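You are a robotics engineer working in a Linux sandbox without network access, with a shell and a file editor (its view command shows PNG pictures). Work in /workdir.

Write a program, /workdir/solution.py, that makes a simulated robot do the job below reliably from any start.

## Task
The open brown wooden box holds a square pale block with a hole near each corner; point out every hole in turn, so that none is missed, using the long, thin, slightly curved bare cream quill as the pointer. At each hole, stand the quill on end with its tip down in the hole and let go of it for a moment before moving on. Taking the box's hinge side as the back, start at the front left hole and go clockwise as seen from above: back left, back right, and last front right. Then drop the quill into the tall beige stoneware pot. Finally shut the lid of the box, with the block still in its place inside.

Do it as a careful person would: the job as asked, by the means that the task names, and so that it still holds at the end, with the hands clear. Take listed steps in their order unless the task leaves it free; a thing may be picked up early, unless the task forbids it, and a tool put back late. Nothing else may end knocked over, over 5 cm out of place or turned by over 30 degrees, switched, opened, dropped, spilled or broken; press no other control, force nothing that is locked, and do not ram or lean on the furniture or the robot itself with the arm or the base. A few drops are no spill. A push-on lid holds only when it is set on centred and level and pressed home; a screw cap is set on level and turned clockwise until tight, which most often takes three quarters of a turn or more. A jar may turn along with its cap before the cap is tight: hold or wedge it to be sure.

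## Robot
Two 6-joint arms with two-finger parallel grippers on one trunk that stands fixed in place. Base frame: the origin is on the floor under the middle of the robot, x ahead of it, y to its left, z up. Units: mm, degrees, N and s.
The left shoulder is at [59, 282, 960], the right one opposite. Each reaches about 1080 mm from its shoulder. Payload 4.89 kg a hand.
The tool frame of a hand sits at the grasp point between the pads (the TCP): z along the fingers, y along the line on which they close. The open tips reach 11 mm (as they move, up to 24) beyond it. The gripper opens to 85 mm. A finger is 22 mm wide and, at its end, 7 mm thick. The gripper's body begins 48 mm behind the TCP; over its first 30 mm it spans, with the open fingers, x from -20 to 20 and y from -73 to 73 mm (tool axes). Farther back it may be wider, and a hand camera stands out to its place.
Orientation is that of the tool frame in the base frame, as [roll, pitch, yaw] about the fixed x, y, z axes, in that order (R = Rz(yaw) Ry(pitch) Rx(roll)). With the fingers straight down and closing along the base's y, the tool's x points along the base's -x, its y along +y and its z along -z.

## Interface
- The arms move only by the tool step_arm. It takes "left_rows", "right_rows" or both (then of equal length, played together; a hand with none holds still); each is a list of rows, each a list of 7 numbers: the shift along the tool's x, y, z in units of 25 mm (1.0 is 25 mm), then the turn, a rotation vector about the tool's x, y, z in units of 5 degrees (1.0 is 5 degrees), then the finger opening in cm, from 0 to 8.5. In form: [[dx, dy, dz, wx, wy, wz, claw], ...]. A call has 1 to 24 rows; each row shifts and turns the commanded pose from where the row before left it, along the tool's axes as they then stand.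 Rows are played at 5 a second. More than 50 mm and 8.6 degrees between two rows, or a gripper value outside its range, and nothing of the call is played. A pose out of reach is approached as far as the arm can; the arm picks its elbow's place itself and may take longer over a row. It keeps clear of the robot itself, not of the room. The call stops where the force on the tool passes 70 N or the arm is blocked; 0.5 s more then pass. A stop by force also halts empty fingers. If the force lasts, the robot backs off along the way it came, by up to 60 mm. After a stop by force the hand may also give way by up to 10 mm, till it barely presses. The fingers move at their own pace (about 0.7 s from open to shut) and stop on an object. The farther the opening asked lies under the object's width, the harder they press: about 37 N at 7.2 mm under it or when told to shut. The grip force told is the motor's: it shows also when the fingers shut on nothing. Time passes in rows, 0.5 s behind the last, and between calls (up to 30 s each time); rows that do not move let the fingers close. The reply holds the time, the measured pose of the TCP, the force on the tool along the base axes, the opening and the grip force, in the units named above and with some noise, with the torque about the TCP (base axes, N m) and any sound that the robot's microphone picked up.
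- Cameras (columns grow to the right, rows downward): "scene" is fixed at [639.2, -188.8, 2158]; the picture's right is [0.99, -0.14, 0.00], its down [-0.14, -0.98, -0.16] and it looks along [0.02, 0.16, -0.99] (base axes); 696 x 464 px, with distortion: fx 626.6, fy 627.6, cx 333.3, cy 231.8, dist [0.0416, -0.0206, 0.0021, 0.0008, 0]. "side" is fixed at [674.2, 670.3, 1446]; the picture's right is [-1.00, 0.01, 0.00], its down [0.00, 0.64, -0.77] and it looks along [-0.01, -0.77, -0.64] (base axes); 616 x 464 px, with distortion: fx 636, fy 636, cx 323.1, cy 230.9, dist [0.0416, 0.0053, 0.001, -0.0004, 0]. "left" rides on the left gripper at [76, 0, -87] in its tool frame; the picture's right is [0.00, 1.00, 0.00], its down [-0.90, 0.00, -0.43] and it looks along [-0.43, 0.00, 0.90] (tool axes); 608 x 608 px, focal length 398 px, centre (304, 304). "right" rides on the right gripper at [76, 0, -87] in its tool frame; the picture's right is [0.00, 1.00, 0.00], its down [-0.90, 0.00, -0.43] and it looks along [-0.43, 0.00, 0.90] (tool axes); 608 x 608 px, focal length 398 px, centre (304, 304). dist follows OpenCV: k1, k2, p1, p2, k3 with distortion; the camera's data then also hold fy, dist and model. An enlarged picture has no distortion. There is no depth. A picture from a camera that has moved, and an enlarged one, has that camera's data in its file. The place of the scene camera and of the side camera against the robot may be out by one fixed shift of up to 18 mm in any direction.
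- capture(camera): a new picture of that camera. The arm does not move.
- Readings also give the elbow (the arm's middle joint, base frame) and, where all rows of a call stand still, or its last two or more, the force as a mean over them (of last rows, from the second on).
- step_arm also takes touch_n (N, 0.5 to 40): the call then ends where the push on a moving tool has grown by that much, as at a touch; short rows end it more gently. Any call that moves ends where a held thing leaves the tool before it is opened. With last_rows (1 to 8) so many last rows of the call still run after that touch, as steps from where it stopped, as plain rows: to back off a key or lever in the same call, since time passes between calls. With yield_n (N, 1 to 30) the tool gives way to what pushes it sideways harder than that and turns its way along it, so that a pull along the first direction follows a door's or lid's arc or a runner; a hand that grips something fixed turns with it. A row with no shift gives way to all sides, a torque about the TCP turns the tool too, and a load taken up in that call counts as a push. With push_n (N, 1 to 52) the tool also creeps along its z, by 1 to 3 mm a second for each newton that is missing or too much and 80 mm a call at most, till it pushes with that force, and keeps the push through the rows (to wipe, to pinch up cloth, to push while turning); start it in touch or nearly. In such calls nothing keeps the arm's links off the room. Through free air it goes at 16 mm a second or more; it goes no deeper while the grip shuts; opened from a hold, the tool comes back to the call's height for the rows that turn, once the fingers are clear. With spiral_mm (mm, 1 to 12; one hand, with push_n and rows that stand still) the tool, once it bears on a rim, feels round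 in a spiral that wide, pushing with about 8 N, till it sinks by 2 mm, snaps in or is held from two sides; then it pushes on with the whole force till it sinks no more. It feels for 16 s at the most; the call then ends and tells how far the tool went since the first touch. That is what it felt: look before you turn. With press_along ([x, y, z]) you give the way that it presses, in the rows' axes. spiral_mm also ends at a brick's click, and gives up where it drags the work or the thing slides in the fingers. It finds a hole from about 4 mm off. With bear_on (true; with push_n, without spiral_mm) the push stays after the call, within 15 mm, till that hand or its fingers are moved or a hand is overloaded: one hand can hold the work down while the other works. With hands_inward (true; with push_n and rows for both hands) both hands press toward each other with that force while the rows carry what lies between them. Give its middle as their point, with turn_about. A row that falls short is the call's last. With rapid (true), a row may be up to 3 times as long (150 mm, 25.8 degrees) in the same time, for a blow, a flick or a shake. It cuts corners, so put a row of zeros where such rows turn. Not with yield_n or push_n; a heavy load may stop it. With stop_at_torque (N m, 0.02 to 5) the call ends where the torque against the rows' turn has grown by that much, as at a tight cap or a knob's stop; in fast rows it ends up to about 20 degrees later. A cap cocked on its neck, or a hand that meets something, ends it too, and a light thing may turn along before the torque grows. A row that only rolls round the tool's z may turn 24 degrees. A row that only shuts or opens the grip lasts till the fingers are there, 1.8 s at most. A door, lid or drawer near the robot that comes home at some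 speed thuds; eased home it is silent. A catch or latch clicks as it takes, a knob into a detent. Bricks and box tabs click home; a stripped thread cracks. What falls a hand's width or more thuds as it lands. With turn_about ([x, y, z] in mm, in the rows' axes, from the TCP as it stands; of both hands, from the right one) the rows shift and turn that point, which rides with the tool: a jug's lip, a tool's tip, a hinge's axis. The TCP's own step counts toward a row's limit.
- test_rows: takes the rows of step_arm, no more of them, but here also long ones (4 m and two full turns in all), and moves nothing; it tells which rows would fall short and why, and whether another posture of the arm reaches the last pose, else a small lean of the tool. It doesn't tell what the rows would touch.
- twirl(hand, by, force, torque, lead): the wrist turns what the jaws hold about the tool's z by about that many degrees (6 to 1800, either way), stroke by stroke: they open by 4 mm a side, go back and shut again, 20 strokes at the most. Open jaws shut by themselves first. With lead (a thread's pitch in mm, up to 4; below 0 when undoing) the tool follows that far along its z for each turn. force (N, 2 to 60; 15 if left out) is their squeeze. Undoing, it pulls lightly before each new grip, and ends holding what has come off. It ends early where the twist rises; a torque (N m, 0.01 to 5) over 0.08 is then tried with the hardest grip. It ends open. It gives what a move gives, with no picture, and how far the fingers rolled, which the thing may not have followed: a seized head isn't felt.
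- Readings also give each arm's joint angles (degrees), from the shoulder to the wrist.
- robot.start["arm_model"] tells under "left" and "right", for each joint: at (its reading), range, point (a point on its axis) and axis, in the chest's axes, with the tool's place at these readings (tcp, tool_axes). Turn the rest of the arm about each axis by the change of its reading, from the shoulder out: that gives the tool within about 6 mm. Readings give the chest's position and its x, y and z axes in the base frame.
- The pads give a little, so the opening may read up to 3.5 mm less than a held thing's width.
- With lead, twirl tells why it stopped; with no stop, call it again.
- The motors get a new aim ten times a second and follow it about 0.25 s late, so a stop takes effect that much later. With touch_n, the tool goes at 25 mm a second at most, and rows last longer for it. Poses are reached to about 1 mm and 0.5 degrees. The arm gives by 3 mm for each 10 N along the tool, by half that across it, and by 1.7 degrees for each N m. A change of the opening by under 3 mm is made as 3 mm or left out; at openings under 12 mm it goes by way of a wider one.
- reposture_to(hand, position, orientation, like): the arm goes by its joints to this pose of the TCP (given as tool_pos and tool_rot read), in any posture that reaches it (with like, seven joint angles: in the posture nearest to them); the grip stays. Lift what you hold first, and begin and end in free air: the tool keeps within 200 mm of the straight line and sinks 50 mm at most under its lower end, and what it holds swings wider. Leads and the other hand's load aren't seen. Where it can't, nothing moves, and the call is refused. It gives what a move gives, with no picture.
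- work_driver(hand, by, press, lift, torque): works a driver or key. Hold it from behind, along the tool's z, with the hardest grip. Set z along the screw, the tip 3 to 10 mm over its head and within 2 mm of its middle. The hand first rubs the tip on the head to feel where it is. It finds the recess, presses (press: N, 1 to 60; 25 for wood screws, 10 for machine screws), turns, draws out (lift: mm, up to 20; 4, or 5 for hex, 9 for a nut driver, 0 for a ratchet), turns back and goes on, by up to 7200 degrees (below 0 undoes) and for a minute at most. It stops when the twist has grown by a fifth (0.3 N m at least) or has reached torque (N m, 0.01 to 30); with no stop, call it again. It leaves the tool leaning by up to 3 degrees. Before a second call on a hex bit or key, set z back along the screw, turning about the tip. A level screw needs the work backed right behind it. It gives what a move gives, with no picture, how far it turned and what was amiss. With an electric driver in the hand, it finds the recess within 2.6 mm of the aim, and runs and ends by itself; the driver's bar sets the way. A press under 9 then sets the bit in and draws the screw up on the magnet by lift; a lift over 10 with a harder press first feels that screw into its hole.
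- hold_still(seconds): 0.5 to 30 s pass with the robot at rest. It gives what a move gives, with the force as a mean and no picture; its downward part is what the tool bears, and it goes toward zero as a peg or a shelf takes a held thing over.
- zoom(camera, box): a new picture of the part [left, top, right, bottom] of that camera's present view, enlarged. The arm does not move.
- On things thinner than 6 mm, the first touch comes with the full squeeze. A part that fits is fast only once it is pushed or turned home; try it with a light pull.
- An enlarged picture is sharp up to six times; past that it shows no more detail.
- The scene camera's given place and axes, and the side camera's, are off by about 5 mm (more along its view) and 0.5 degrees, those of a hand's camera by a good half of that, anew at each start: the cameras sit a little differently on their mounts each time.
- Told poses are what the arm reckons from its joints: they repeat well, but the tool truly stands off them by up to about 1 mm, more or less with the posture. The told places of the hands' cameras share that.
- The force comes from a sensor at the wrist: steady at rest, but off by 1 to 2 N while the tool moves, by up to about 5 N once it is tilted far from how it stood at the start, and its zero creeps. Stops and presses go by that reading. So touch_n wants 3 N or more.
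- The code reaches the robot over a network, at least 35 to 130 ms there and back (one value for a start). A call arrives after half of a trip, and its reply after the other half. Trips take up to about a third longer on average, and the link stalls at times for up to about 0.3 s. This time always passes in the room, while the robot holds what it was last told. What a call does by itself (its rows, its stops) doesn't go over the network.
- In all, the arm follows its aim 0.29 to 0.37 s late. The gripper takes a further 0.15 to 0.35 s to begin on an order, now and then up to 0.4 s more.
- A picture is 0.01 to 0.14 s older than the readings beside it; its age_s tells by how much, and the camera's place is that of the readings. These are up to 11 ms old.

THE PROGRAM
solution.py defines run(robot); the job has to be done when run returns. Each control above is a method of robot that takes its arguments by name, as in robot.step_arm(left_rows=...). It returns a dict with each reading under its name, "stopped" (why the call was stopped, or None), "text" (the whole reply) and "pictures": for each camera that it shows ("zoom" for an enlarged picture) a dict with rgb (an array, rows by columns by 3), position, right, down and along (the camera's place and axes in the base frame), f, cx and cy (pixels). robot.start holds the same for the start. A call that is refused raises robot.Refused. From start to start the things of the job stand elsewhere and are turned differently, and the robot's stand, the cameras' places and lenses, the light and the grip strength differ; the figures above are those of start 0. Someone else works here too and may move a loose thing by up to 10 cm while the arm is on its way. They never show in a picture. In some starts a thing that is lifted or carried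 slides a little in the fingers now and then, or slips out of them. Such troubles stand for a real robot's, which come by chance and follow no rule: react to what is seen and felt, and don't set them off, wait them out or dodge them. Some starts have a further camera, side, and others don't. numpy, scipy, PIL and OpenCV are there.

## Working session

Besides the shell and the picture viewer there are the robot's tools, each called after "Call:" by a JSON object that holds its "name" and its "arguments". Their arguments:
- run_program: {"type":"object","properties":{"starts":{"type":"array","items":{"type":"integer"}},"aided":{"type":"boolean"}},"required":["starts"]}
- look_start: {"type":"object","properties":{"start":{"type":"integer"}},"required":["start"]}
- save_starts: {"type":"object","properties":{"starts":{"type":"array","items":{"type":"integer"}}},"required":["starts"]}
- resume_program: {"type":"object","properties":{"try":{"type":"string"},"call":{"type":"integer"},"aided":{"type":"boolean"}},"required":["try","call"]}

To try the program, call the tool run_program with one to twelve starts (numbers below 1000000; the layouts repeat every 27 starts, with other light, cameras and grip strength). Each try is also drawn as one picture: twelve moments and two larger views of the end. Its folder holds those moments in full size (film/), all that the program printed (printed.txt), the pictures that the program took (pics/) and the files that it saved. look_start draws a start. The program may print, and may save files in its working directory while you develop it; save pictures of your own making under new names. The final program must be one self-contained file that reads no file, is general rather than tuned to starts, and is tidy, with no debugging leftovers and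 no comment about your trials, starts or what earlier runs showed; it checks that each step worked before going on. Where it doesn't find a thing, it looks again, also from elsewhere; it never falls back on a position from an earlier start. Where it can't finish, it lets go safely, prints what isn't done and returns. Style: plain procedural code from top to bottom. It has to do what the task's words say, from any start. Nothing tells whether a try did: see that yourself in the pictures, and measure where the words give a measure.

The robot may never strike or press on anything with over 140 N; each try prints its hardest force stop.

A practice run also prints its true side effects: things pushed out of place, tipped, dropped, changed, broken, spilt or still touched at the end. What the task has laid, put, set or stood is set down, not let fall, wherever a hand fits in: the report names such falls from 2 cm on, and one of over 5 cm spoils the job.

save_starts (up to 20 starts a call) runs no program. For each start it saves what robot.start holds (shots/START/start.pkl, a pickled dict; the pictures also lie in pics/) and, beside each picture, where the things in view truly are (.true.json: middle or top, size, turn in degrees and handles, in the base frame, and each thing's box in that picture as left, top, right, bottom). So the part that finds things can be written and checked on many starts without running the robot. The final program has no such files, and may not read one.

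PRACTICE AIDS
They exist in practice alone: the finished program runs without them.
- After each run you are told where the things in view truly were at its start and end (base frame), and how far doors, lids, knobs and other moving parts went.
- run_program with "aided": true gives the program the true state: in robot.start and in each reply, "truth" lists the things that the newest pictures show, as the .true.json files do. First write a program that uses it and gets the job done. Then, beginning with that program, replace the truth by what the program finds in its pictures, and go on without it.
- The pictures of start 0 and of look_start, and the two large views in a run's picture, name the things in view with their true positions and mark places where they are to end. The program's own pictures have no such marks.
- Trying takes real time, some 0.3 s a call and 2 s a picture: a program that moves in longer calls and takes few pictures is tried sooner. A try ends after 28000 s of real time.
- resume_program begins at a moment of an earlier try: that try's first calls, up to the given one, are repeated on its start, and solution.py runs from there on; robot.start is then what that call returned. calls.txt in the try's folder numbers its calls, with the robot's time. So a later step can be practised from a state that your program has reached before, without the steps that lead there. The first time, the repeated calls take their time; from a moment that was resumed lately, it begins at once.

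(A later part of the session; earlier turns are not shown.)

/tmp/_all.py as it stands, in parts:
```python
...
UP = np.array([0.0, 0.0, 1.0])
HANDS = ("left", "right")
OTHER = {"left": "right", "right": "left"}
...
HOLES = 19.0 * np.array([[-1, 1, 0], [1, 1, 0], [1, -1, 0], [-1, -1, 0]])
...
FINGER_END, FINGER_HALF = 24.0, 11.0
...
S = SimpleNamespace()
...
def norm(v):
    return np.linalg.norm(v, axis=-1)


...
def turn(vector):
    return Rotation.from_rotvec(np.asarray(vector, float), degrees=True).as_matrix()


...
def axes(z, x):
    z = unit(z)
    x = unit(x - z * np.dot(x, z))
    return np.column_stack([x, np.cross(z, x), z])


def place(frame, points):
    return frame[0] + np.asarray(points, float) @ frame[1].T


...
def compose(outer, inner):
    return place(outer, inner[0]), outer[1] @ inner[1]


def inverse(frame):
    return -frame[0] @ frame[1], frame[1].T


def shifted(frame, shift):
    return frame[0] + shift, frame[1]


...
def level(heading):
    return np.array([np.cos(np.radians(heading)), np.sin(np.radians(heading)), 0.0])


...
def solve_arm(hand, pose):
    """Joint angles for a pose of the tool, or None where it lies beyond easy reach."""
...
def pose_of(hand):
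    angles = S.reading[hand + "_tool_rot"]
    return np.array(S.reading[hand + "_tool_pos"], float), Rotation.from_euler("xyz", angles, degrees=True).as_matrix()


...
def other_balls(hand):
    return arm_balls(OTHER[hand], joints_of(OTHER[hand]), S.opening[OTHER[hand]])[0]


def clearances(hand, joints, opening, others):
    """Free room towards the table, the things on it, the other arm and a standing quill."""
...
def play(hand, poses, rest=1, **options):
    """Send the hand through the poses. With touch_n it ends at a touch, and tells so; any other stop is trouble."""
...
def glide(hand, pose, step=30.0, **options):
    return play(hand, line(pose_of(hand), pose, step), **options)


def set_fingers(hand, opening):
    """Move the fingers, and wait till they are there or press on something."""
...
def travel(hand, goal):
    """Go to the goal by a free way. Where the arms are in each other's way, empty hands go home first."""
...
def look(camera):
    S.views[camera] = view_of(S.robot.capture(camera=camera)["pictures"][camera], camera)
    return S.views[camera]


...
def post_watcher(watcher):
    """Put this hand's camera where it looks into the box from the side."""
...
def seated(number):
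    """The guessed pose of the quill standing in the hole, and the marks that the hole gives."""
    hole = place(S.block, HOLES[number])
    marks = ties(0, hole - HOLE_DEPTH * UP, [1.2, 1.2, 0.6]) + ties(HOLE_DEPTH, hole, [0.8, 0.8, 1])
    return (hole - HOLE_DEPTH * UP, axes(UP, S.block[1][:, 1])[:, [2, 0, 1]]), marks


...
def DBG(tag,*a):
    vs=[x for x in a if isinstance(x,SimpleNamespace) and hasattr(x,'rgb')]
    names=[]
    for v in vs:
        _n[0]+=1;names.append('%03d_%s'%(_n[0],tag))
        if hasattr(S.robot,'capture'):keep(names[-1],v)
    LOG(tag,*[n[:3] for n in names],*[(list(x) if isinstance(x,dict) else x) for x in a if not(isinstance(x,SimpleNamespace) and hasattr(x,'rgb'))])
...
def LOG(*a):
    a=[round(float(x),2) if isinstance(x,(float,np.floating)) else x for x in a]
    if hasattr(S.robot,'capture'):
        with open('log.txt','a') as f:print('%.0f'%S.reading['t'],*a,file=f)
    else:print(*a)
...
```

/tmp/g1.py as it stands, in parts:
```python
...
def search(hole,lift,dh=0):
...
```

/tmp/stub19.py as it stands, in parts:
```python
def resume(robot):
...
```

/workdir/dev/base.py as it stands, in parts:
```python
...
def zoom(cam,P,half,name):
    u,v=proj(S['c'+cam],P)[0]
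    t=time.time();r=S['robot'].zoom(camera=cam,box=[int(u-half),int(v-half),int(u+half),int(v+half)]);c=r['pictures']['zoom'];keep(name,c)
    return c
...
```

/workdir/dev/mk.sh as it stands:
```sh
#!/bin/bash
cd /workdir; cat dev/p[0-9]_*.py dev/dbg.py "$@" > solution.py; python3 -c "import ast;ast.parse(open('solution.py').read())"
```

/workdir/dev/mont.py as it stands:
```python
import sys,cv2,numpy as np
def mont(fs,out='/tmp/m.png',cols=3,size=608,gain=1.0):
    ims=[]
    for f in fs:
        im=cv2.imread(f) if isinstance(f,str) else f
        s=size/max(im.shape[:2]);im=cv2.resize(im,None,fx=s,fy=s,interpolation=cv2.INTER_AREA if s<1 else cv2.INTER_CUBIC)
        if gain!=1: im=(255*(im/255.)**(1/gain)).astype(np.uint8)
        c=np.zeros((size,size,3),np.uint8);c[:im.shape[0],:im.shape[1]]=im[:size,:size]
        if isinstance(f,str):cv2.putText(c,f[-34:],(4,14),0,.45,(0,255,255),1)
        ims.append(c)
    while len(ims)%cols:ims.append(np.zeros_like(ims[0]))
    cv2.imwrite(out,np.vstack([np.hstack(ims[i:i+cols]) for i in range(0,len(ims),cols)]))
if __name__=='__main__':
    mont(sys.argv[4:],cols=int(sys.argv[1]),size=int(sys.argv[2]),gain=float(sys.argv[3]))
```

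```bash
cd /workdir; cut -c1-230 runs/049_start60019/log.txt | sed 's/\.0\b//g'; cut -c1-260 runs/050_start60019/log.txt; ls runs/048_start60019; cut -c1-200 runs/048_start60019/log.txt
```

```text
290 (([750, 182, 829], 157, 102), ([763, 179, 771], -92), 771)
294 0 (([750, 181, 829], 156, 102), ([763, 179, 771], -92), 771) 3.5 [-0.6, 0, 0.4]
301 1 (([751, 182, 829], 156, 102), ([763, 179, 771], -92), 771) 3.5 [0, -0.2, 0.5]
308 2 (([750, 181, 829], 157, 102), ([763, 179, 771], -92), 771) 3.5 [0.6, 0.3, 0.2]
315 3 (([750, 181, 829], 157, 102), ([763, 179, 771], -92), 771) 3.5 [0.2, 0.5, 0.7]
322 4 (([751, 181, 829], 157, 102), ([763, 179, 771], -92), 771) 3.5 [0.6, -0.2, 0.1]
329 5 (([751, 180, 829], 157, 103), ([763, 178, 771], -91), 771) 3.5 [0.6, 0, 0.5]
336 6 (([751, 181, 829], 156, 103), ([763, 178, 771], -91), 771) 3.5 [1.2, -0.2, 0.6]
343 7 (([751, 180, 829], 156, 103), ([763, 177, 771], -91), 771) 3.5 [1.3, 0.3, 0.2]
350 8 (([751, 182, 829], 156, 103), ([763, 179, 771], -91), 771) 3.5 [0.5, 0.4, -0.3]
357 9 (([750, 180, 829], 157, 103), ([763, 178, 771], -91), 771) 3.5 [0.3, 0.6, 0.3]
364 10 (([751, 181, 829], 156, 102), ([763, 178, 771], -91), 771) 3.5 [0.8, 0.2, 0.2]
370 11 (([751, 180, 829], 157, 103), ([763, 178, 771], -91), 771) 3.5 [0.8, 0.4, 0.8]
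377 12 (([751, 181, 829], 155, 103), ([763, 178, 771], -91), 771) 3.5 [0.3, 0.7, 0]
384 13 (([751, 180, 829], 156, 103), ([763, 177, 771], -91), 771) 3.5 [0.5, 0.5, 0]
391 14 (([751, 181, 829], 155, 103), ([763, 178, 771], -91), 771) 3.5 [0.6, 0.1, 0.5]
398 15 (([751, 180, 829], 157, 103), ([763, 178, 771], -91), 771) 3.5 [0.8, 0.1, 0.1]
405 16 (([751, 181, 829], 155, 102), ([763, 178, 771], -91), 771) 3.5 [0.9, 0.5, 0.6]
412 17 (([751, 181, 829], 155, 103), ([763, 178, 771], -91), 771) 3.5 [0.6, 0.1, 0.4]
419 18 (([751, 182, 829], 157, 103), ([763, 178, 771], -91), 771) 3.5 [1.1, 0, 1]
426 19 (([751, 180, 829], 157, 103), ([763, 178, 771], -91), 771) 3.5 [1.5, 0.9, 0.9]
433 20 (([751, 181, 829], 157, 102), ([763, 178, 771], -91), 771) 3.5 [1.3, 0.4, 0.6]
440 21 (([744, 181, 832], 152, 103), ([756, 177, 771], -96), 771) 3.5 [0.4, 0.6, 0.4]
447 22 (([744, 182, 829], 156, 103), ([756, 179, 771], -97), 771) 3.5 [0.7, 0.1, 0.6]
454 23 (([744, 182, 830], 156, 103), ([756, 179, 771], -97), 771) 3.5 [0.6, -0.5, 0.4]
290 [750. 182. 829. 157. 102.]
294 hold [ 0. -1.  0.  0.  1.]
294 hold [ 0. -1.  0.  0.  1.]
294 hold [ 1. -1.  0.  0.  1.]
294 hold [ 1. -1.  0.  0.  1.]
294 hold [ 1. -1.  0.  0.  1.]
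294 hold [ 1. -1.  0.  0.  1.]
590 20 [-7.  0.  6.  1.  2.] 3.5 [1.2, 1.0, 0.4]  allow a turn about the tool's z of: [180.0, -160.0]
chest position: [0.0, 0.0, 959.9]
chest axes: [[1.0, 0.0, 0.0], [0.0, 1.0, 0.0], [0.0, 0.0, 1.0]]
597 21 [ 3.  0. -6.  1. -2.] 3.5 [1.0, -0.5, -0.2]  allow a turn about the tool's z of: [180.0, -160.0]
chest position: [0.0, 0.0, 959.9]
chest axes: [[1.0, 0.0, 0.0], [0.0, 1.0, 0.0], [0.0, 0.0, 1.0]]
618 24 [-5. -1.  5.  3.  2.] 3.5 [1.1, 0.6, 0.7]  allow a turn about the tool's z of: [180.0, -160.0]
chest position: [0.0, 0.0, 959.9]
chest axes: [[1.0, 0.0, 0.0], [0.0, 1.0, 0.0], [0.0, 0.0, 1.0]]
625 25 [ 2. -1. -5.  0. -2.] 3.5 [1.7, 0.8, 0.8]  allow a turn about the tool's z of: [180.0, -160.0]
chest position: [0.0, 0.0, 959.9]
chest axes: [[1.0, 0.0, 0.0], [0.0, 1.0, 0.0], [0.0, 0.0, 1.0]]
665 31 [8. 1. 4. 6. 2.] 3.5 [1.2, 0.6, 0.6]  allow a turn about the tool's z of: [180.0, -160.0]
chest position: [0.0, 0.0, 959.9]
chest axes: [[1.0, 0.0, 0.0], [0.0, 1.0, 0.0], [0.0, 0.0, 1.0]]
672 32 [ 2. -2. -4. -6. -2.] 3.5 [1.1, -0.1, 0.3]  allow a turn about the tool's z of: [180.0, -160.0]
chest position: [0.0, 0.0, 959.9]
chest axes: [[1.0, 0.0, 0.0], [0.0, 1.0, 0.0], [0.0, 0.0, 1.0]]
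001_pinched.pkl
001_pinched.png
002_pinched.pkl
002_pinched.png
calls.txt
film
film.png
log.txt
pics
printed.txt
solution.py
294 pinched 001
294 pinched 002
294 TRUTH [('curved lo', [747.0, 182.0, 832.0], 153.0, 101), ('second ji', [762.0, 181.0, 773.0], -96.0, None)]
294 pinched [-49.97 -15.49  91.9 ] [[-0.45 -0.    0.89]
 [-0.11  0.99 -0.06]
 [-0.88 -0.12 -0.45]] | left F [-0.5, 0.7, 3.8] w 3.5 21.7
```

```bash
cd /workdir; python3 - <<'EOF'
import glob,re,numpy as np
tot=0
for d in sorted(glob.glob('runs/0[2-4]*')):
    try:L=open(d+'/log.txt').read().splitlines()
    except:continue
    ev=[];n=0;after=False;kind=None;stand=False
    for l in L:
        w=l.split()
        if len(w)<2:continue
        if w[1]=='stand':stand=True
        if w[1]=='lying':stand=False
        if w[1]=='pinched':after=True;kind='S' if stand else 'L';n+=kind=='S'
        m=re.search(r'moved \[([^\]]*)\] pinch \[([^\]]*)\]',l)
        if w[1]=='grasp' and m:
            mv=np.array(m.group(1).split(),float)
            if np.linalg.norm(mv)>4 and (kind=='S' or not after):ev.append((w[0],kind if after else '-',mv.round().tolist()))
            after=False
        if w[1]=='LOST':ev.append((w[0],'LOST'))
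        if w[1]=='drawn':
            mv=np.array(re.search(r'\[([^\]]*)\]',l).group(1).split(),float)
            if np.linalg.norm(mv)>3:ev.append((w[0],'blk',mv.round().tolist()))
    tot+=n
    if n>=3:print(d[5:],n,ev)
print(tot)
EOF
```

```text
021_start0 3 [('235', 'LOST')]
021_start1 4 [('187', 'LOST'), ('479', 'LOST')]
022_start0 3 [('174', 'LOST'), ('310', 'LOST')]
022_start6 6 [('198', 'LOST'), ('257', 'LOST')]
025_start0 5 [('236', 'LOST'), ('300', 'LOST'), ('366', 'LOST')]
025_start15 6 [('207', 'LOST'), ('270', 'LOST')]
025_start5 4 [('150', 'LOST'), ('222', 'LOST')]
025_start6 4 [('180', 'LOST'), ('248', 'LOST'), ('389', 'S', [-1.0, -4.0, 1.0])]
025_start7 6 [('168', '-', [-6.0, -1.0, -2.0]), ('271', 'LOST'), ('415', 'LOST')]
026_start1091 4 []
026_start1094 4 []
026_start1096 4 []
026_start1098 5 [('150', 'LOST'), ('259', 'LOST')]
026_start1099 4 []
026_start1101 4 []
026_start1102 4 []
026_start1103 4 [('240', '-', [5.0, 2.0, 15.0])]
026_start1104 4 []
027_start1092 5 [('291', 'LOST'), ('385', 'LOST')]
027_start1093 4 []
027_start1097 4 []
027_start1100 5 [('163', 'LOST'), ('425', 'LOST')]
027_start1103 4 []
027_start1105 4 []
027_start1106 4 []
027_start1107 4 []
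027_start1108 4 [('229', 'LOST')]
027_start1109 4 []
027_start1110 4 []
029_start1095 4 []
029_start1111 4 []
029_start1112 4 []
029_start1113 4 []
029_start1114 4 []
029_start1115 4 []
029_start1116 4 []
029_start1117 4 []
029_start2018 4 []
029_start2020 4 []
029_start2022 4 []
029_start2024 5 []
039_start3001 4 [('189', 'LOST'), ('396', 'LOST')]
039_start50020 4 []
039_start50021 4 []
039_start50023 4 [('164', 'LOST')]
039_start50047 4 []
039_start50048 4 []
039_start50050 4 []
041_start3002 3 []
042_start3002 4 [('768', 'blk', [-1.0, -3.0, 0.0]), ('779', 'LOST')]
043_start3003 4 []
043_start3004 4 []
043_start3005 4 []
043_start3006 4 []
043_start3007 4 [('145', 'LOST')]
043_start3008 4 []
043_start3009 4 []
043_start3010 4 []
043_start3011 4 []
043_start3012 4 [('162', 'LOST')]
043_start3013 4 [('190', 'LOST')]
043_start3014 4 []
047_start60019 3 []
271
```

```bash
cd /workdir; for s in 60016 60018 60020 60022; do echo == $s; cat runs/044_start$s/printed.txt; done; grep -l "shifted" runs/04*/printed.txt runs/03*/printed.txt; grep -h -B3 "TROUBLE.*shifted" runs/043*/log.txt | cut -c1-200 | head -30; cat dev/stands.py
```

```text
== 60016
Trouble: the quill has left the fingers
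Trouble: the quill has left the fingers
Done.
== 60018
Trouble: the quill has left the fingers
Done.
== 60020
Trouble: the quill has shifted
Done.
== 60022
Trouble: the quill has shifted
Trouble: the quill has shifted
Trouble: the quill has shifted
Done.
runs/044_start60020/printed.txt
runs/044_start60022/printed.txt
runs/035_start50020/printed.txt
"""Montage of the watcher's picture after each release: rows = tries, columns = releases in time order."""
import sys,glob,cv2,json,numpy as np
rows=[]
for d in sys.argv[1:]:
    C=[l.split() for l in open(d+'/calls.txt')];C=[(int(c[0]),float(c[1]),c[3]) for c in C]
    pics=sorted(p for p in glob.glob(d+'/pics/*.png') if '/000_' not in p)
    shots=[i for i,c in enumerate(C) if c[2] in('zoom','capture')]
    assert len(shots)==len(pics),(len(shots),len(pics))
    P=dict(zip(shots,pics));row=[]
    for i in shots:
        if i+1 in P and i+2 not in P and all(C[i-k][2]=='step_arm' for k in(1,2,3,4)):
            dt=[C[i-k][1]-C[i-k-1][1] for k in(1,2,3)]
            if 3.1<dt[0]<3.9 and 1.2<dt[1]<2.6 and 1.2<dt[2]<2.6:
                im=cv2.imread(P[i+1]);j=json.load(open(P[i+1][:-3]+'json'))
                # turn the picture so that the hinge side (+x) is up
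                a=np.degrees(np.arctan2(j['right'][0],-j['down'][0]))
                im=cv2.warpAffine(im,cv2.getRotationMatrix2D((304,304),a,1),(608,608))
                im=(255*(cv2.resize(im,(330,330),interpolation=cv2.INTER_AREA)/255.)**.6).astype(np.uint8)
                cv2.putText(im,'%s t=%.0f'%(d.split('start')[1],C[i][1]),(3,16),0,.55,(0,255,255),1);row.append(im)
    rows.append(row)
n=max(map(len,rows))
cv2.imwrite('/tmp/m.png',np.vstack([np.hstack(r+[np.zeros((330,330,3),np.uint8)]*(n-len(r))) for r in rows]))
print([len(r) for r in rows])
```

```bash
cd /workdir; for s in 60020 60022; do echo == $s; awk '{printf "%s:%s%s ", $1, int($2), ($4=="step_arm"?"":substr($4,1,1))}' runs/044_start$s/calls.txt; echo; done; python3 dev/stands.py runs/044_start6001[5-8] runs/044_start6002[0-1]
```

```text
== 60020
1:4 2:5c 3:6z 4:10 5:11z 6:11c 7:14 8:14z 9:14c 10:20 11:22 12:22z 13:23c 14:27 15:27z 16:27c 17:30 18:30z 19:30c 20:36 21:42 22:43 23:43z 24:44c 25:47 26:53 27:54 28:60 29:62 30:62z 31:66 32:67z 33:69 34:71 35:76 36:76z 37:80 38:81z 39:83 40:88 41:89 42:92 43:92c 44:97 45:97c 46:102 47:102c 48:104z 49:107 50:112 51:114 52:114z 53:115 54:115z 55:117 56:119 57:120 58:122 59:123 60:126 61:131 62:136 63:139 64:142 65:142z 66:143z 67:143z 68:146 69:146z 70:146z 71:148 72:154 73:155 74:157 75:161 76:161z 77:161z 78:163 79:165 80:167 81:169 82:171 83:175 84:175z 85:178 86:178z 87:178z 88:179 89:182 90:188 91:190 92:192 93:194 94:195 95:198 96:199c 97:200z 98:205 99:207 100:207z 101:209 102:209z 103:210 104:212 105:213 106:215 107:217 108:219 109:220 110:222 111:225 112:227 113:228 114:234 115:236 116:240 117:240c 118:242z 119:245 120:248 121:248z 122:250 123:250z 124:251 125:253 126:254 127:256 128:257 129:260 130:265 131:267 132:269 133:275 134:276 135:276z 136:276z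 137:276z 138:280 139:280z 140:280z 141:282 142:287 143:288 144:290 145:294 146:294z 147:294z 148:296 149:297 150:300 151:302 152:303 153:308 154:308z 155:310 156:310z 157:310z 158:312 159:317 160:319 161:321 162:325 163:325z 164:325z 165:327 166:328 167:331 168:332 169:334 170:339 171:339z 172:341 173:341z 174:341z 175:343 176:348 177:350 178:352 179:355 180:355z 181:356z 182:358 183:359 184:361 185:363 186:364 187:369 188:369z 189:372 190:377 191:378 192:380 193:385 194:385c 195:386 196:391 197:394 198:395 199:397 200:399 201:404 202:409 203:409z 204:414 205:420 206:421 207:421z 208:423 209:428 210:428c 211:428c 212:430 213:433 214:435 215:437 216:439 217:444 218:445 219:449 220:451 221:453 222:455 223:460 224:461 225:461c 226:461c 227:465 228:471 229:472 
== 60022
1:4 2:4c 3:6z 4:10 5:10z 6:10c 7:13 8:13z 9:14c 10:19 11:22 12:22z 13:22c 14:26 15:26z 16:26c 17:29 18:29z 19:29c 20:35 21:41 22:42 23:42z 24:43c 25:46 26:52 27:53 28:58 29:61 30:61z 31:65 32:65z 33:68 34:70 35:74 36:75z 37:79 38:79z 39:82 40:87 41:88 42:92 43:92c 44:97 45:97c 46:101 47:101c 48:103z 49:106 50:109 51:109z 52:110 53:110z 54:112 55:114 56:114 57:117 58:118 59:121 60:125 61:127 62:129 63:131 64:133 65:136 66:136c 67:137z 68:140 69:140z 70:142 71:142z 72:143 73:145 74:146 75:148 76:150 77:152 78:158 79:160 80:165 81:166 82:166z 83:167z 84:167z 85:170 86:170z 87:170z 88:172 89:177 90:179 91:181 92:185 93:185z 94:185z 95:187 96:189 97:191 98:193 99:195 100:199 101:199z 102:201 103:201z 104:201z 105:203 106:205 107:207 108:207z 109:207z 110:207z 111:211 112:211z 113:211z 114:213 115:218 116:220 117:222 118:225 119:225z 120:225z 121:227 122:228 123:231 124:233 125:234 126:239 127:239z 128:241 129:241z 130:241z 131:243 132:245 133:247 134:247z 135:247z 136:247z 137:250 138:251z 139:251z 140:252 141:257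 142:259 143:261 144:264 145:264z 146:264z 147:267 148:268 149:271 150:273 151:274 152:278 153:278z 154:281 155:281z 156:281z 157:283 158:285 159:286 160:286z 161:287z 162:287z 163:290 164:290z 165:290z 166:292 167:297 168:299 169:301 170:304 171:304z 172:304z 173:307 174:309 175:311 176:313 177:315 178:319 179:319z 180:322 181:327 182:328 183:331 184:335 185:335c 186:337 187:342 188:344 189:345 190:347 191:350 192:354 193:354z 194:360 195:363 196:363z 197:365 198:370 199:370c 200:370c 201:372 202:375 203:377 204:379 205:380 206:386 207:387 208:390 209:392 210:394 211:397 212:402 213:403 214:403c 215:403c 216:407 217:412 218:414 
[4, 4, 4, 4, 4, 4]
```

View /tmp/m.png

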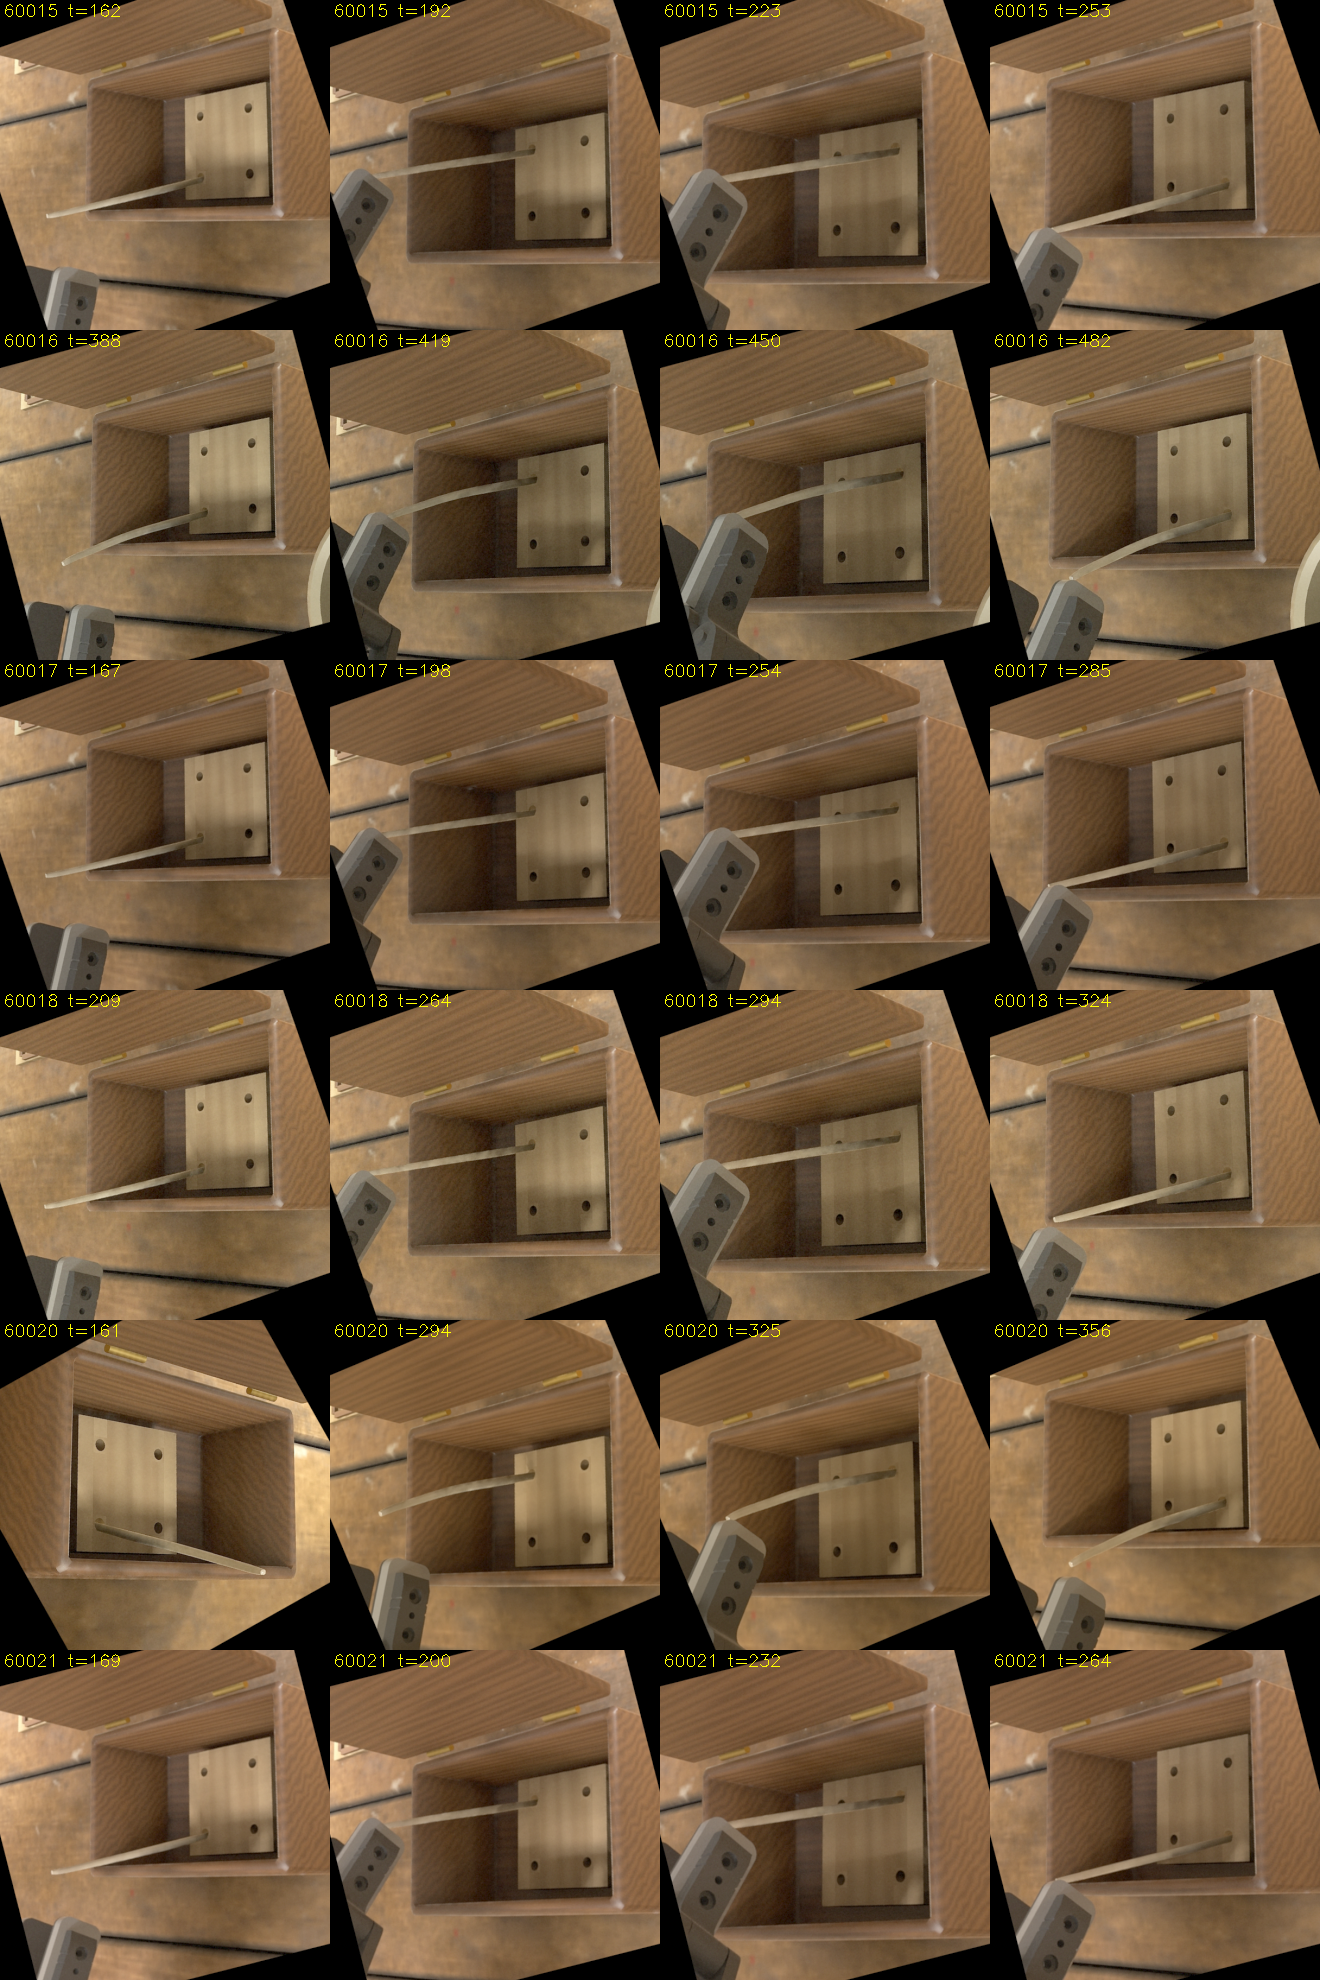

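```bash
cd /workdir; awk '$1>55 && $1<148 {printf "%s:%s%s ", $1, int($2), ($4=="step_arm"?"":substr($4,1,1))}' runs/044_start60019/calls.txt; echo; awk '$1>55 && $1<100 {printf "%s:%s%s ", $1, int($2), ($4=="step_arm"?"":substr($4,1,1))}' runs/044_start60021/calls.txt; ls shots | tr '\n' ' '
```

```text
56:130 57:135 58:135z 59:137 60:137z 61:139 62:140 63:141 64:143 65:145 66:147 67:151 68:157 69:160 70:165 71:165z 72:165z 73:166z 74:169 75:169z 76:169z 77:171 78:176 79:178 80:180 81:183 82:183z 83:183z 84:185 85:187 86:189 87:192 88:193 89:198 90:198z 91:200 92:200z 93:200z 94:202 95:205 96:207 97:208 98:208z 99:208z 100:209 101:215 102:217 103:219 104:222 105:222z 106:222z 107:224 108:226 109:228 110:230 111:232 112:236 113:236z 114:238 115:238z 116:239z 117:240 118:245 119:247 120:249 121:252 122:252z 123:252z 124:254 125:256 126:258 127:260 128:261 129:266 130:266z 131:268 132:268z 133:268z 134:270 135:275 136:277 137:279 138:283 139:283z 140:283z 141:285 142:287 143:289 144:291 145:293 146:297 147:297z 
56:128z 57:129 58:131 59:132 60:134 61:136 62:138 63:144 64:149 65:149z 66:150z 67:150z 68:150z 69:154 70:154z 71:154z 72:156 73:161 74:163 75:165 76:168 77:168z 78:169z 79:171 80:172 81:174 82:177 83:178 84:183 85:183z 86:185 87:185z 88:185z 89:187 90:192 91:194 92:197 93:200 94:200z 95:200z 96:203 97:204 98:206 99:208 0 1 10 11 12 13 14 15 16 17 18 19 2 20 21 22 23 24 25 26 27 28 29 3 30 3002 31 32 33 34 35 36 37 38 39 4 5 50020 50021 50023 6 60019 7 8 9 
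```

```bash
cd /workdir; cat > /tmp/x2.py <<'EOF'

def state(hand):
    for r in (lambda:S.robot.zoom(camera=OTHER[hand],box=[230,230,378,378]),lambda:S.robot.capture(camera=OTHER[hand]),lambda:S.robot.capture(camera=hand)):
        T={x['name']:x for x in r()['truth']}
        q=T.get('curved long quill')
        if q:return np.array(q['centre']+[q['yaw'],q['tilt']])
    return np.zeros(5)
def run(robot):
    S.robot=robot;S.reading=robot.hold_still(seconds=0.5);S.holder=None
    hand=min(HANDS,key=lambda h:S.reading[h+'_gripper_width']);S.opening={hand:28.0,OTHER[hand]:85.0}
    base=pose_of(hand);rng=np.random.default_rng(2)
    s0=last=state(hand);LOG(hand,s0,base[0],base[1].ravel());n=0
    for k in range(N):
        off=rng.normal(0,0.5,3)+(last-s0)[:3]*[1,1,0]*(norm((last-s0)[:2])>2.5)
        S.opening[hand]=28.0;play(hand,[pose_of(hand)]*3+[shifted(base,off)],rest=1)
        S.opening[hand]=1.0;play(hand,[],rest=6)
        s=state(hand)
        if norm((s-last)[:3])>2.5:LOG(k,s-last,S.reading[hand+'_gripper_width'],S.reading[hand+'_force'])
        last=s
    LOG('end',last-s0,S.reading[hand+'_grasp_force'])
N=100
EOF
bash dev/mk.sh /tmp/x2.py
```

```text
(no output)
```

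Call:
{"name": "resume_program", "arguments": {"try": "044_start60019", "call": 86, "aided": true}}

```text
start 60019: the program ran to its end; ended at 667 s after 302 calls; force stops 0; side effects: none; picture: runs/052_start60019/film.png
truly, at the start (base frame, mm): curved long quill middle [689.0, -204.0, 762.0], turned -173.0 degrees; first jig hole top [761.0, 219.0, 771.0], turned -90.0 degrees; third jig hole top [799.0, 219.0, 771.0], turned -90.0 degrees; fourth jig hole top [799.0, 181.0, 771.0], turned -90.0 degrees; second jig hole top [761.0, 181.0, 771.0], turned -90.0 degrees; stoneware feather pot middle [675.0, -120.0, 822.0], turned 76.0 degrees; chair box lid middle [832.0, 200.0, 882.0], turned to 92.1 degrees (shut 0.0, open 105.0)
truly, at the end (base frame, mm): curved long quill middle [775.0, 252.0, 829.0], turned 32.0 degrees; first jig hole top [762.0, 245.0, 771.0], turned -99.0 degrees; third jig hole top [799.0, 239.0, 771.0], turned -99.0 degrees; fourth jig hole top [794.0, 202.0, 771.0], turned -99.0 degrees; second jig hole top [756.0, 208.0, 771.0], turned -99.0 degrees; stoneware feather pot middle [675.0, -120.0, 822.0], turned 76.0 degrees; chair box lid middle [836.0, 200.0, 882.0], turned to 97.0 degrees (shut 0.0, open 105.0); wooden chair box middle [780.0, 200.0, 795.0], turned -90.0 degrees; four-hole leg jig middle [778.0, 223.0, 774.0], turned -99.0 degrees; pencil middle [975.0, 325.0, 764.0], turned 3.0 degrees; plywood gluing jig middle [945.0, 435.0, 765.0], turned -90.0 degrees; dark grey feather middle [932.0, 40.0, 763.0], turned 65.0 degrees; thick quill rail middle [981.0, 85.0, 762.0], turned -112.0 degrees; pointed clear quill tube middle [1040.0, 118.0, 762.0], turned -92.0 degrees; small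 spotted feather middle [1010.0, 74.0, 763.0], turned 6.0 degrees; clear quill offcut middle [1071.0, 144.0, 762.0], turned -87.0 degrees
truly, parts that move: chair box lid turns from 0 (shut) to 105 (open) degrees: 92.1 at the start, 92.1 to 97 on the way, 97 at the end
```

Call:
{"name": "resume_program", "arguments": {"try": "044_start60021", "call": 81, "aided": true}}

```text
start 60021: the program ran to its end; ended at 668 s after 302 calls; force stops 0; side effects: quill upright curved is still touched; picture: runs/053_start60021/film.png
truly, at the start (base frame, mm): curved long quill middle [716.0, 117.0, 762.0], turned -86.0 degrees; first jig hole top [811.0, 169.0, 771.0], turned -90.0 degrees; third jig hole top [849.0, 169.0, 771.0], turned -90.0 degrees; fourth jig hole top [849.0, 131.0, 771.0], turned -90.0 degrees; second jig hole top [811.0, 131.0, 771.0], turned -90.0 degrees; stoneware feather pot middle [830.0, -304.0, 822.0], turned -6.0 degrees; chair box lid middle [882.0, 150.0, 882.0], turned to 92.1 degrees (shut 0.0, open 105.0)
truly, at the end (base frame, mm): curved long quill middle [793.0, 173.0, 829.0], turned 157.0 degrees; first jig hole top [806.0, 170.0, 771.0], turned -87.0 degrees; third jig hole top [844.0, 172.0, 771.0], turned -87.0 degrees; fourth jig hole top [846.0, 134.0, 771.0], turned -87.0 degrees; second jig hole top [808.0, 132.0, 771.0], turned -87.0 degrees; stoneware feather pot middle [830.0, -304.0, 822.0], turned -6.0 degrees; chair box lid middle [893.0, 150.0, 880.0], turned to 105.0 degrees (shut 0.0, open 105.0); wooden chair box middle [830.0, 150.0, 795.0], turned -90.0 degrees; four-hole leg jig middle [826.0, 152.0, 774.0], turned -87.0 degrees; pencil middle [1025.0, 275.0, 764.0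], turned 3.0 degrees; dark grey feather middle [982.0, -10.0, 763.0], turned 65.0 degrees; thick quill rail middle [1031.0, 35.0, 762.0], turned -112.0 degrees; plywood gluing jig middle [995.0, 385.0, 765.0], turned -90.0 degrees; pointed clear quill tube middle [1090.0, 68.0, 762.0], turned -92.0 degrees; small spotted feather middle [1060.0, 24.0, 763.0], turned 6.0 degrees; clear quill offcut middle [1121.0, 94.0, 762.0], turned -87.0 degrees
truly, parts that move: chair box lid turns from 0 (shut) to 105 (open) degrees: 92.1 at the start, 92.1 to 105 on the way, 105 at the end
```

```bash
cd /workdir; for d in runs/05[23]*; do echo $d; cut -c1-200 $d/log.txt; done
```

```text
runs/052_start60019
191 left [749. 223. 829. 152. 102.] [729.  226.7 873.6] [-0.45  0.    0.89 -0.13  0.99 -0.07 -0.88 -0.15 -0.45]
219 5 [-1.  1.  3. -4.  0.] 3.5 [-0.4, 0.6, 3.1]
223 6 [  7.   1.  -1. -12.  -7.] 3.2 [0.2, 0.4, 0.9]
324 27 [  3.   2.   0. -31.  -3.] 3.2 [1.2, 0.1, 0.5]
329 28 [ 4. 17. -3. -1.  8.] 0.0 [0.7, -0.1, 0.3]
334 29 [ 3. -1.  0. -8. -4.] 0.0 [0.9, 0.4, 0.5]
339 30 [  8.  -6.   0. -34. -14.] 0.0 [0.2, 0.8, 0.6]
667 end [  26.   29.    0. -120.  -23.] 21.2
runs/053_start60021
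176 left [798. 172. 829. 155. 103.] [776.8 175.  872.9] [-0.46 -0.01  0.89 -0.12  0.99 -0.05 -0.88 -0.13 -0.46]
604 86 [-4. -2.  3.  2.  0.] 4.2 [-2.4, 2.3, 3.5]
609 87 [ 0.  1. -3.  0.  0.] 3.4 [-1.7, 0.9, 4.2]
668 end [-5.  1.  0.  2.  0.] 21.0
```

```bash
cd /workdir; cat > /tmp/x1.py <<'EOF'

def tr(tag,hand='left',pic=False):
    r=S.robot.capture(camera='right')
    T={x['name']:x for x in r['truth']}
    q=T.get('curved long quill');b=[x['top'] for n,x in T.items() if 'jig hole' in n]
    LOG(tag,'Q',q and (q['centre'],q['yaw'],q['tilt']),'B',b[:2],'F',S.reading[hand+'_force'],S.reading['right_force'])
    if pic:DBG(tag,look('right'));DBG(tag,look('left'))
def about(pose,pivot,vec):
    R=turn(vec);return pivot+R@(pose[0]-pivot),R@pose[1]
def run(robot):
    resume(robot)
    hand='left';S.opening={'left':1.0,'right':85.0};S.hole=3;S.worker=hand;S.standing=None
    hole=place(S.block,HOLES[3]);pivot=hole-6*UP
    p0=pose_of(hand)
    up=about(p0,pivot,[0,12,0]);glide(hand,up,step=4,rest=2)
    S.holder=hand;S.grasp=compose(inverse(pose_of(hand)),seated(3)[0])
    rise=42
    hi=shifted(up,rise*UP);glide(hand,hi,step=4,rest=2);tr('lift',pic=True)
    foot=hole+(rise+7)*UP
    for slant,heading in itertools.product((60,70,50),(90,75,60,45)):
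        z=level(heading)*np.sin(np.radians(slant))-UP*np.cos(np.radians(slant));O=axes(z,-UP)
        pose=foot+4*level(heading)-O@[FINGER_HALF,0,FINGER_END],O
        j=solve_arm('right',pose)
        c=None if j is None else clearances('right',j,24,other_balls('right'))
        LOG(slant,heading,c)
        if j is not None and np.all(c>[10,2,5,0]):break
    set_fingers('right',24)
    back=shifted(pose,-40*level(heading)+15*UP)
    travel('right',back);tr('back',pic=True)
    glide('right',pose,step=4,touch_n=4);tr('there',pic=True)
    set_fingers('right',8);tr('closed',pic=True)
    for k in range(10):
        play(hand,[shifted(hi,(3+3*k)*UP)],rest=2);tr('pull%d'%k,pic=k in(3,6,9))
    set_fingers('right',24);glide('right',back,step=8);post_watcher('right');tr('end',pic=True)
EOF
bash dev/mk.sh /tmp/stub19.py /tmp/x1.py
```

```text
(no output)
```

Call:
{"name": "resume_program", "arguments": {"try": "044_start60019", "call": 145, "aided": true}}

```text
start 60019: the program crashed; ended at 308 s after 10 calls; force stops 0; side effects: quill upright curved is still touched; picture: runs/054_start60019/film.png
truly, at the start (base frame, mm): curved long quill middle [689.0, -204.0, 762.0], turned -173.0 degrees; first jig hole top [761.0, 219.0, 771.0], turned -90.0 degrees; third jig hole top [799.0, 219.0, 771.0], turned -90.0 degrees; fourth jig hole top [799.0, 181.0, 771.0], turned -90.0 degrees; second jig hole top [761.0, 181.0, 771.0], turned -90.0 degrees; stoneware feather pot middle [675.0, -120.0, 822.0], turned 76.0 degrees; chair box lid middle [832.0, 200.0, 882.0], turned to 92.1 degrees (shut 0.0, open 105.0)
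truly, at the end (base frame, mm): curved long quill middle [759.0, 182.0, 875.0], turned 70.0 degrees; first jig hole top [766.0, 218.0, 814.0], turned -97.0 degrees; third jig hole top [804.0, 214.0, 815.0], turned -97.0 degrees; fourth jig hole top [799.0, 176.0, 816.0], turned -97.0 degrees; second jig hole top [761.0, 181.0, 815.0], turned -97.0 degrees; stoneware feather pot middle [675.0, -120.0, 822.0], turned 76.0 degrees; chair box lid middle [833.0, 200.0, 882.0], turned to 93.2 degrees (shut 0.0, open 105.0); four-hole leg jig middle [782.0, 197.0, 818.0], turned -97.0 degrees; wooden chair box middle [780.0, 200.0, 795.0], turned -90.0 degrees; dark grey feather middle [932.0, 40.0, 763.0], turned 65.0 degrees; thick quill rail middle [981.0, 85.0, 762.0], turned -112.0 degrees; pencil middle [975.0, 325.0, 764.0], turned 3.0 degrees; small spotted feather middle [1010.0, 74.0, 763.0], turned 6.0 degrees; pointed clear quill tube middle [1040.0, 118.0, 762.0], turned -92.0 degrees; plywood gluing jig middle [945.0, 435.0, 765.0], turned -90.0 degrees; thin clear quill tube middle [1042.0, 49.0, 761.0], turned -54.0 degrees
truly, parts that move: chair box lid turns from 0 (shut) to 105 (open) degrees: 92.1 at the start, 92.1 to 93.2 on the way, 93.2 at the end
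Traceback (most recent call last):
  File "solution.py", line 1996, in run
    travel('right',back);tr('back',pic=True)
    ~~~~~~^^^^^^^^^^^^^^
  File "solution.py", line 412, in travel
    raise Trouble("no free way for the %s hand" % hand)
<run_path>.Trouble: no free way for the right hand
```

```bash
cd /workdir; cat runs/054*/printed.txt | tail -5; grep -v '^[0-9]* [a-z0-9]* 0[0-9][0-9]$' runs/054*/log.txt | cut -c1-200 | sed 's/\.0\b//g'; python3 dev/mont.py 4 380 1.3 runs/054*/00[1357]*.png runs/054*/009*.png runs/054*/01[135]*.png
```

```text
    travel('right',back);tr('back',pic=True)
    ~~~~~~^^^^^^^^^^^^^^
  File "solution.py", line 412, in travel
    raise Trouble("no free way for the %s hand" % hand)
<run_path>.Trouble: no free way for the right hand
300 lift Q ([759, 181, 875], 71, 88) B [[766, 218, 814], [804, 213, 815]] F [-0.1, 0.7, 0.3] [-1.1, -0.1, 1.6]
300 60 90 [ 38.48 -12.15   5.39 500.  ]
300 60 75 [ 38.48 -35.4   -6.04 500.  ]
300 60 60 [ 38.48 -45.66 -16.37 500.  ]
300 60 45 [ 38.48 -48.33 -25.95 500.  ]
300 70 90 [ 13.67 -51.63  22.7  500.  ]
300 70 75 [ 13.67 -56.68  12.1  500.  ]
300 70 60 [ 13.67 -58.59   0.07 500.  ]
300 70 45 [ 13.67 -45.72  -7.4  500.  ]
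300 50 90 [ 63.34  -2.63  -8.24 500.  ]
300 50 75 [ 63.34   5.15 -19.4  500.  ]
300 50 60 [ 63.34   2.65 -30.72 500.  ]
300 50 45 [ 63.34  -2.69 -40.69 500.  ][ WARN:0@0.025] global loadsave.cpp:275 findDecoder imread_('runs/054*/009*.png'): can't open/read file: check file path/integrity
Traceback (most recent call last):
  File "/workdir/dev/mont.py", line 14, in <module>
    mont(sys.argv[4:],cols=int(sys.argv[1]),size=int(sys.argv[2]),gain=float(sys.argv[3]))
    ~~~~^^^^^^^^^^^^^^^^^^^^^^^^^^^^^^^^^^^^^^^^^^^^^^^^^^^^^^^^^^^^^^^^^^^^^^^^^^^^^^^^^^
  File "/workdir/dev/mont.py", line 6, in mont
    s=size/max(im.shape[:2]);im=cv2.resize(im,None,fx=s,fy=s,interpolation=cv2.INTER_AREA if s<1 else cv2.INTER_CUBIC)
               ^^^^^^^^
AttributeError: 'NoneType' object has no attribute 'shape'
```

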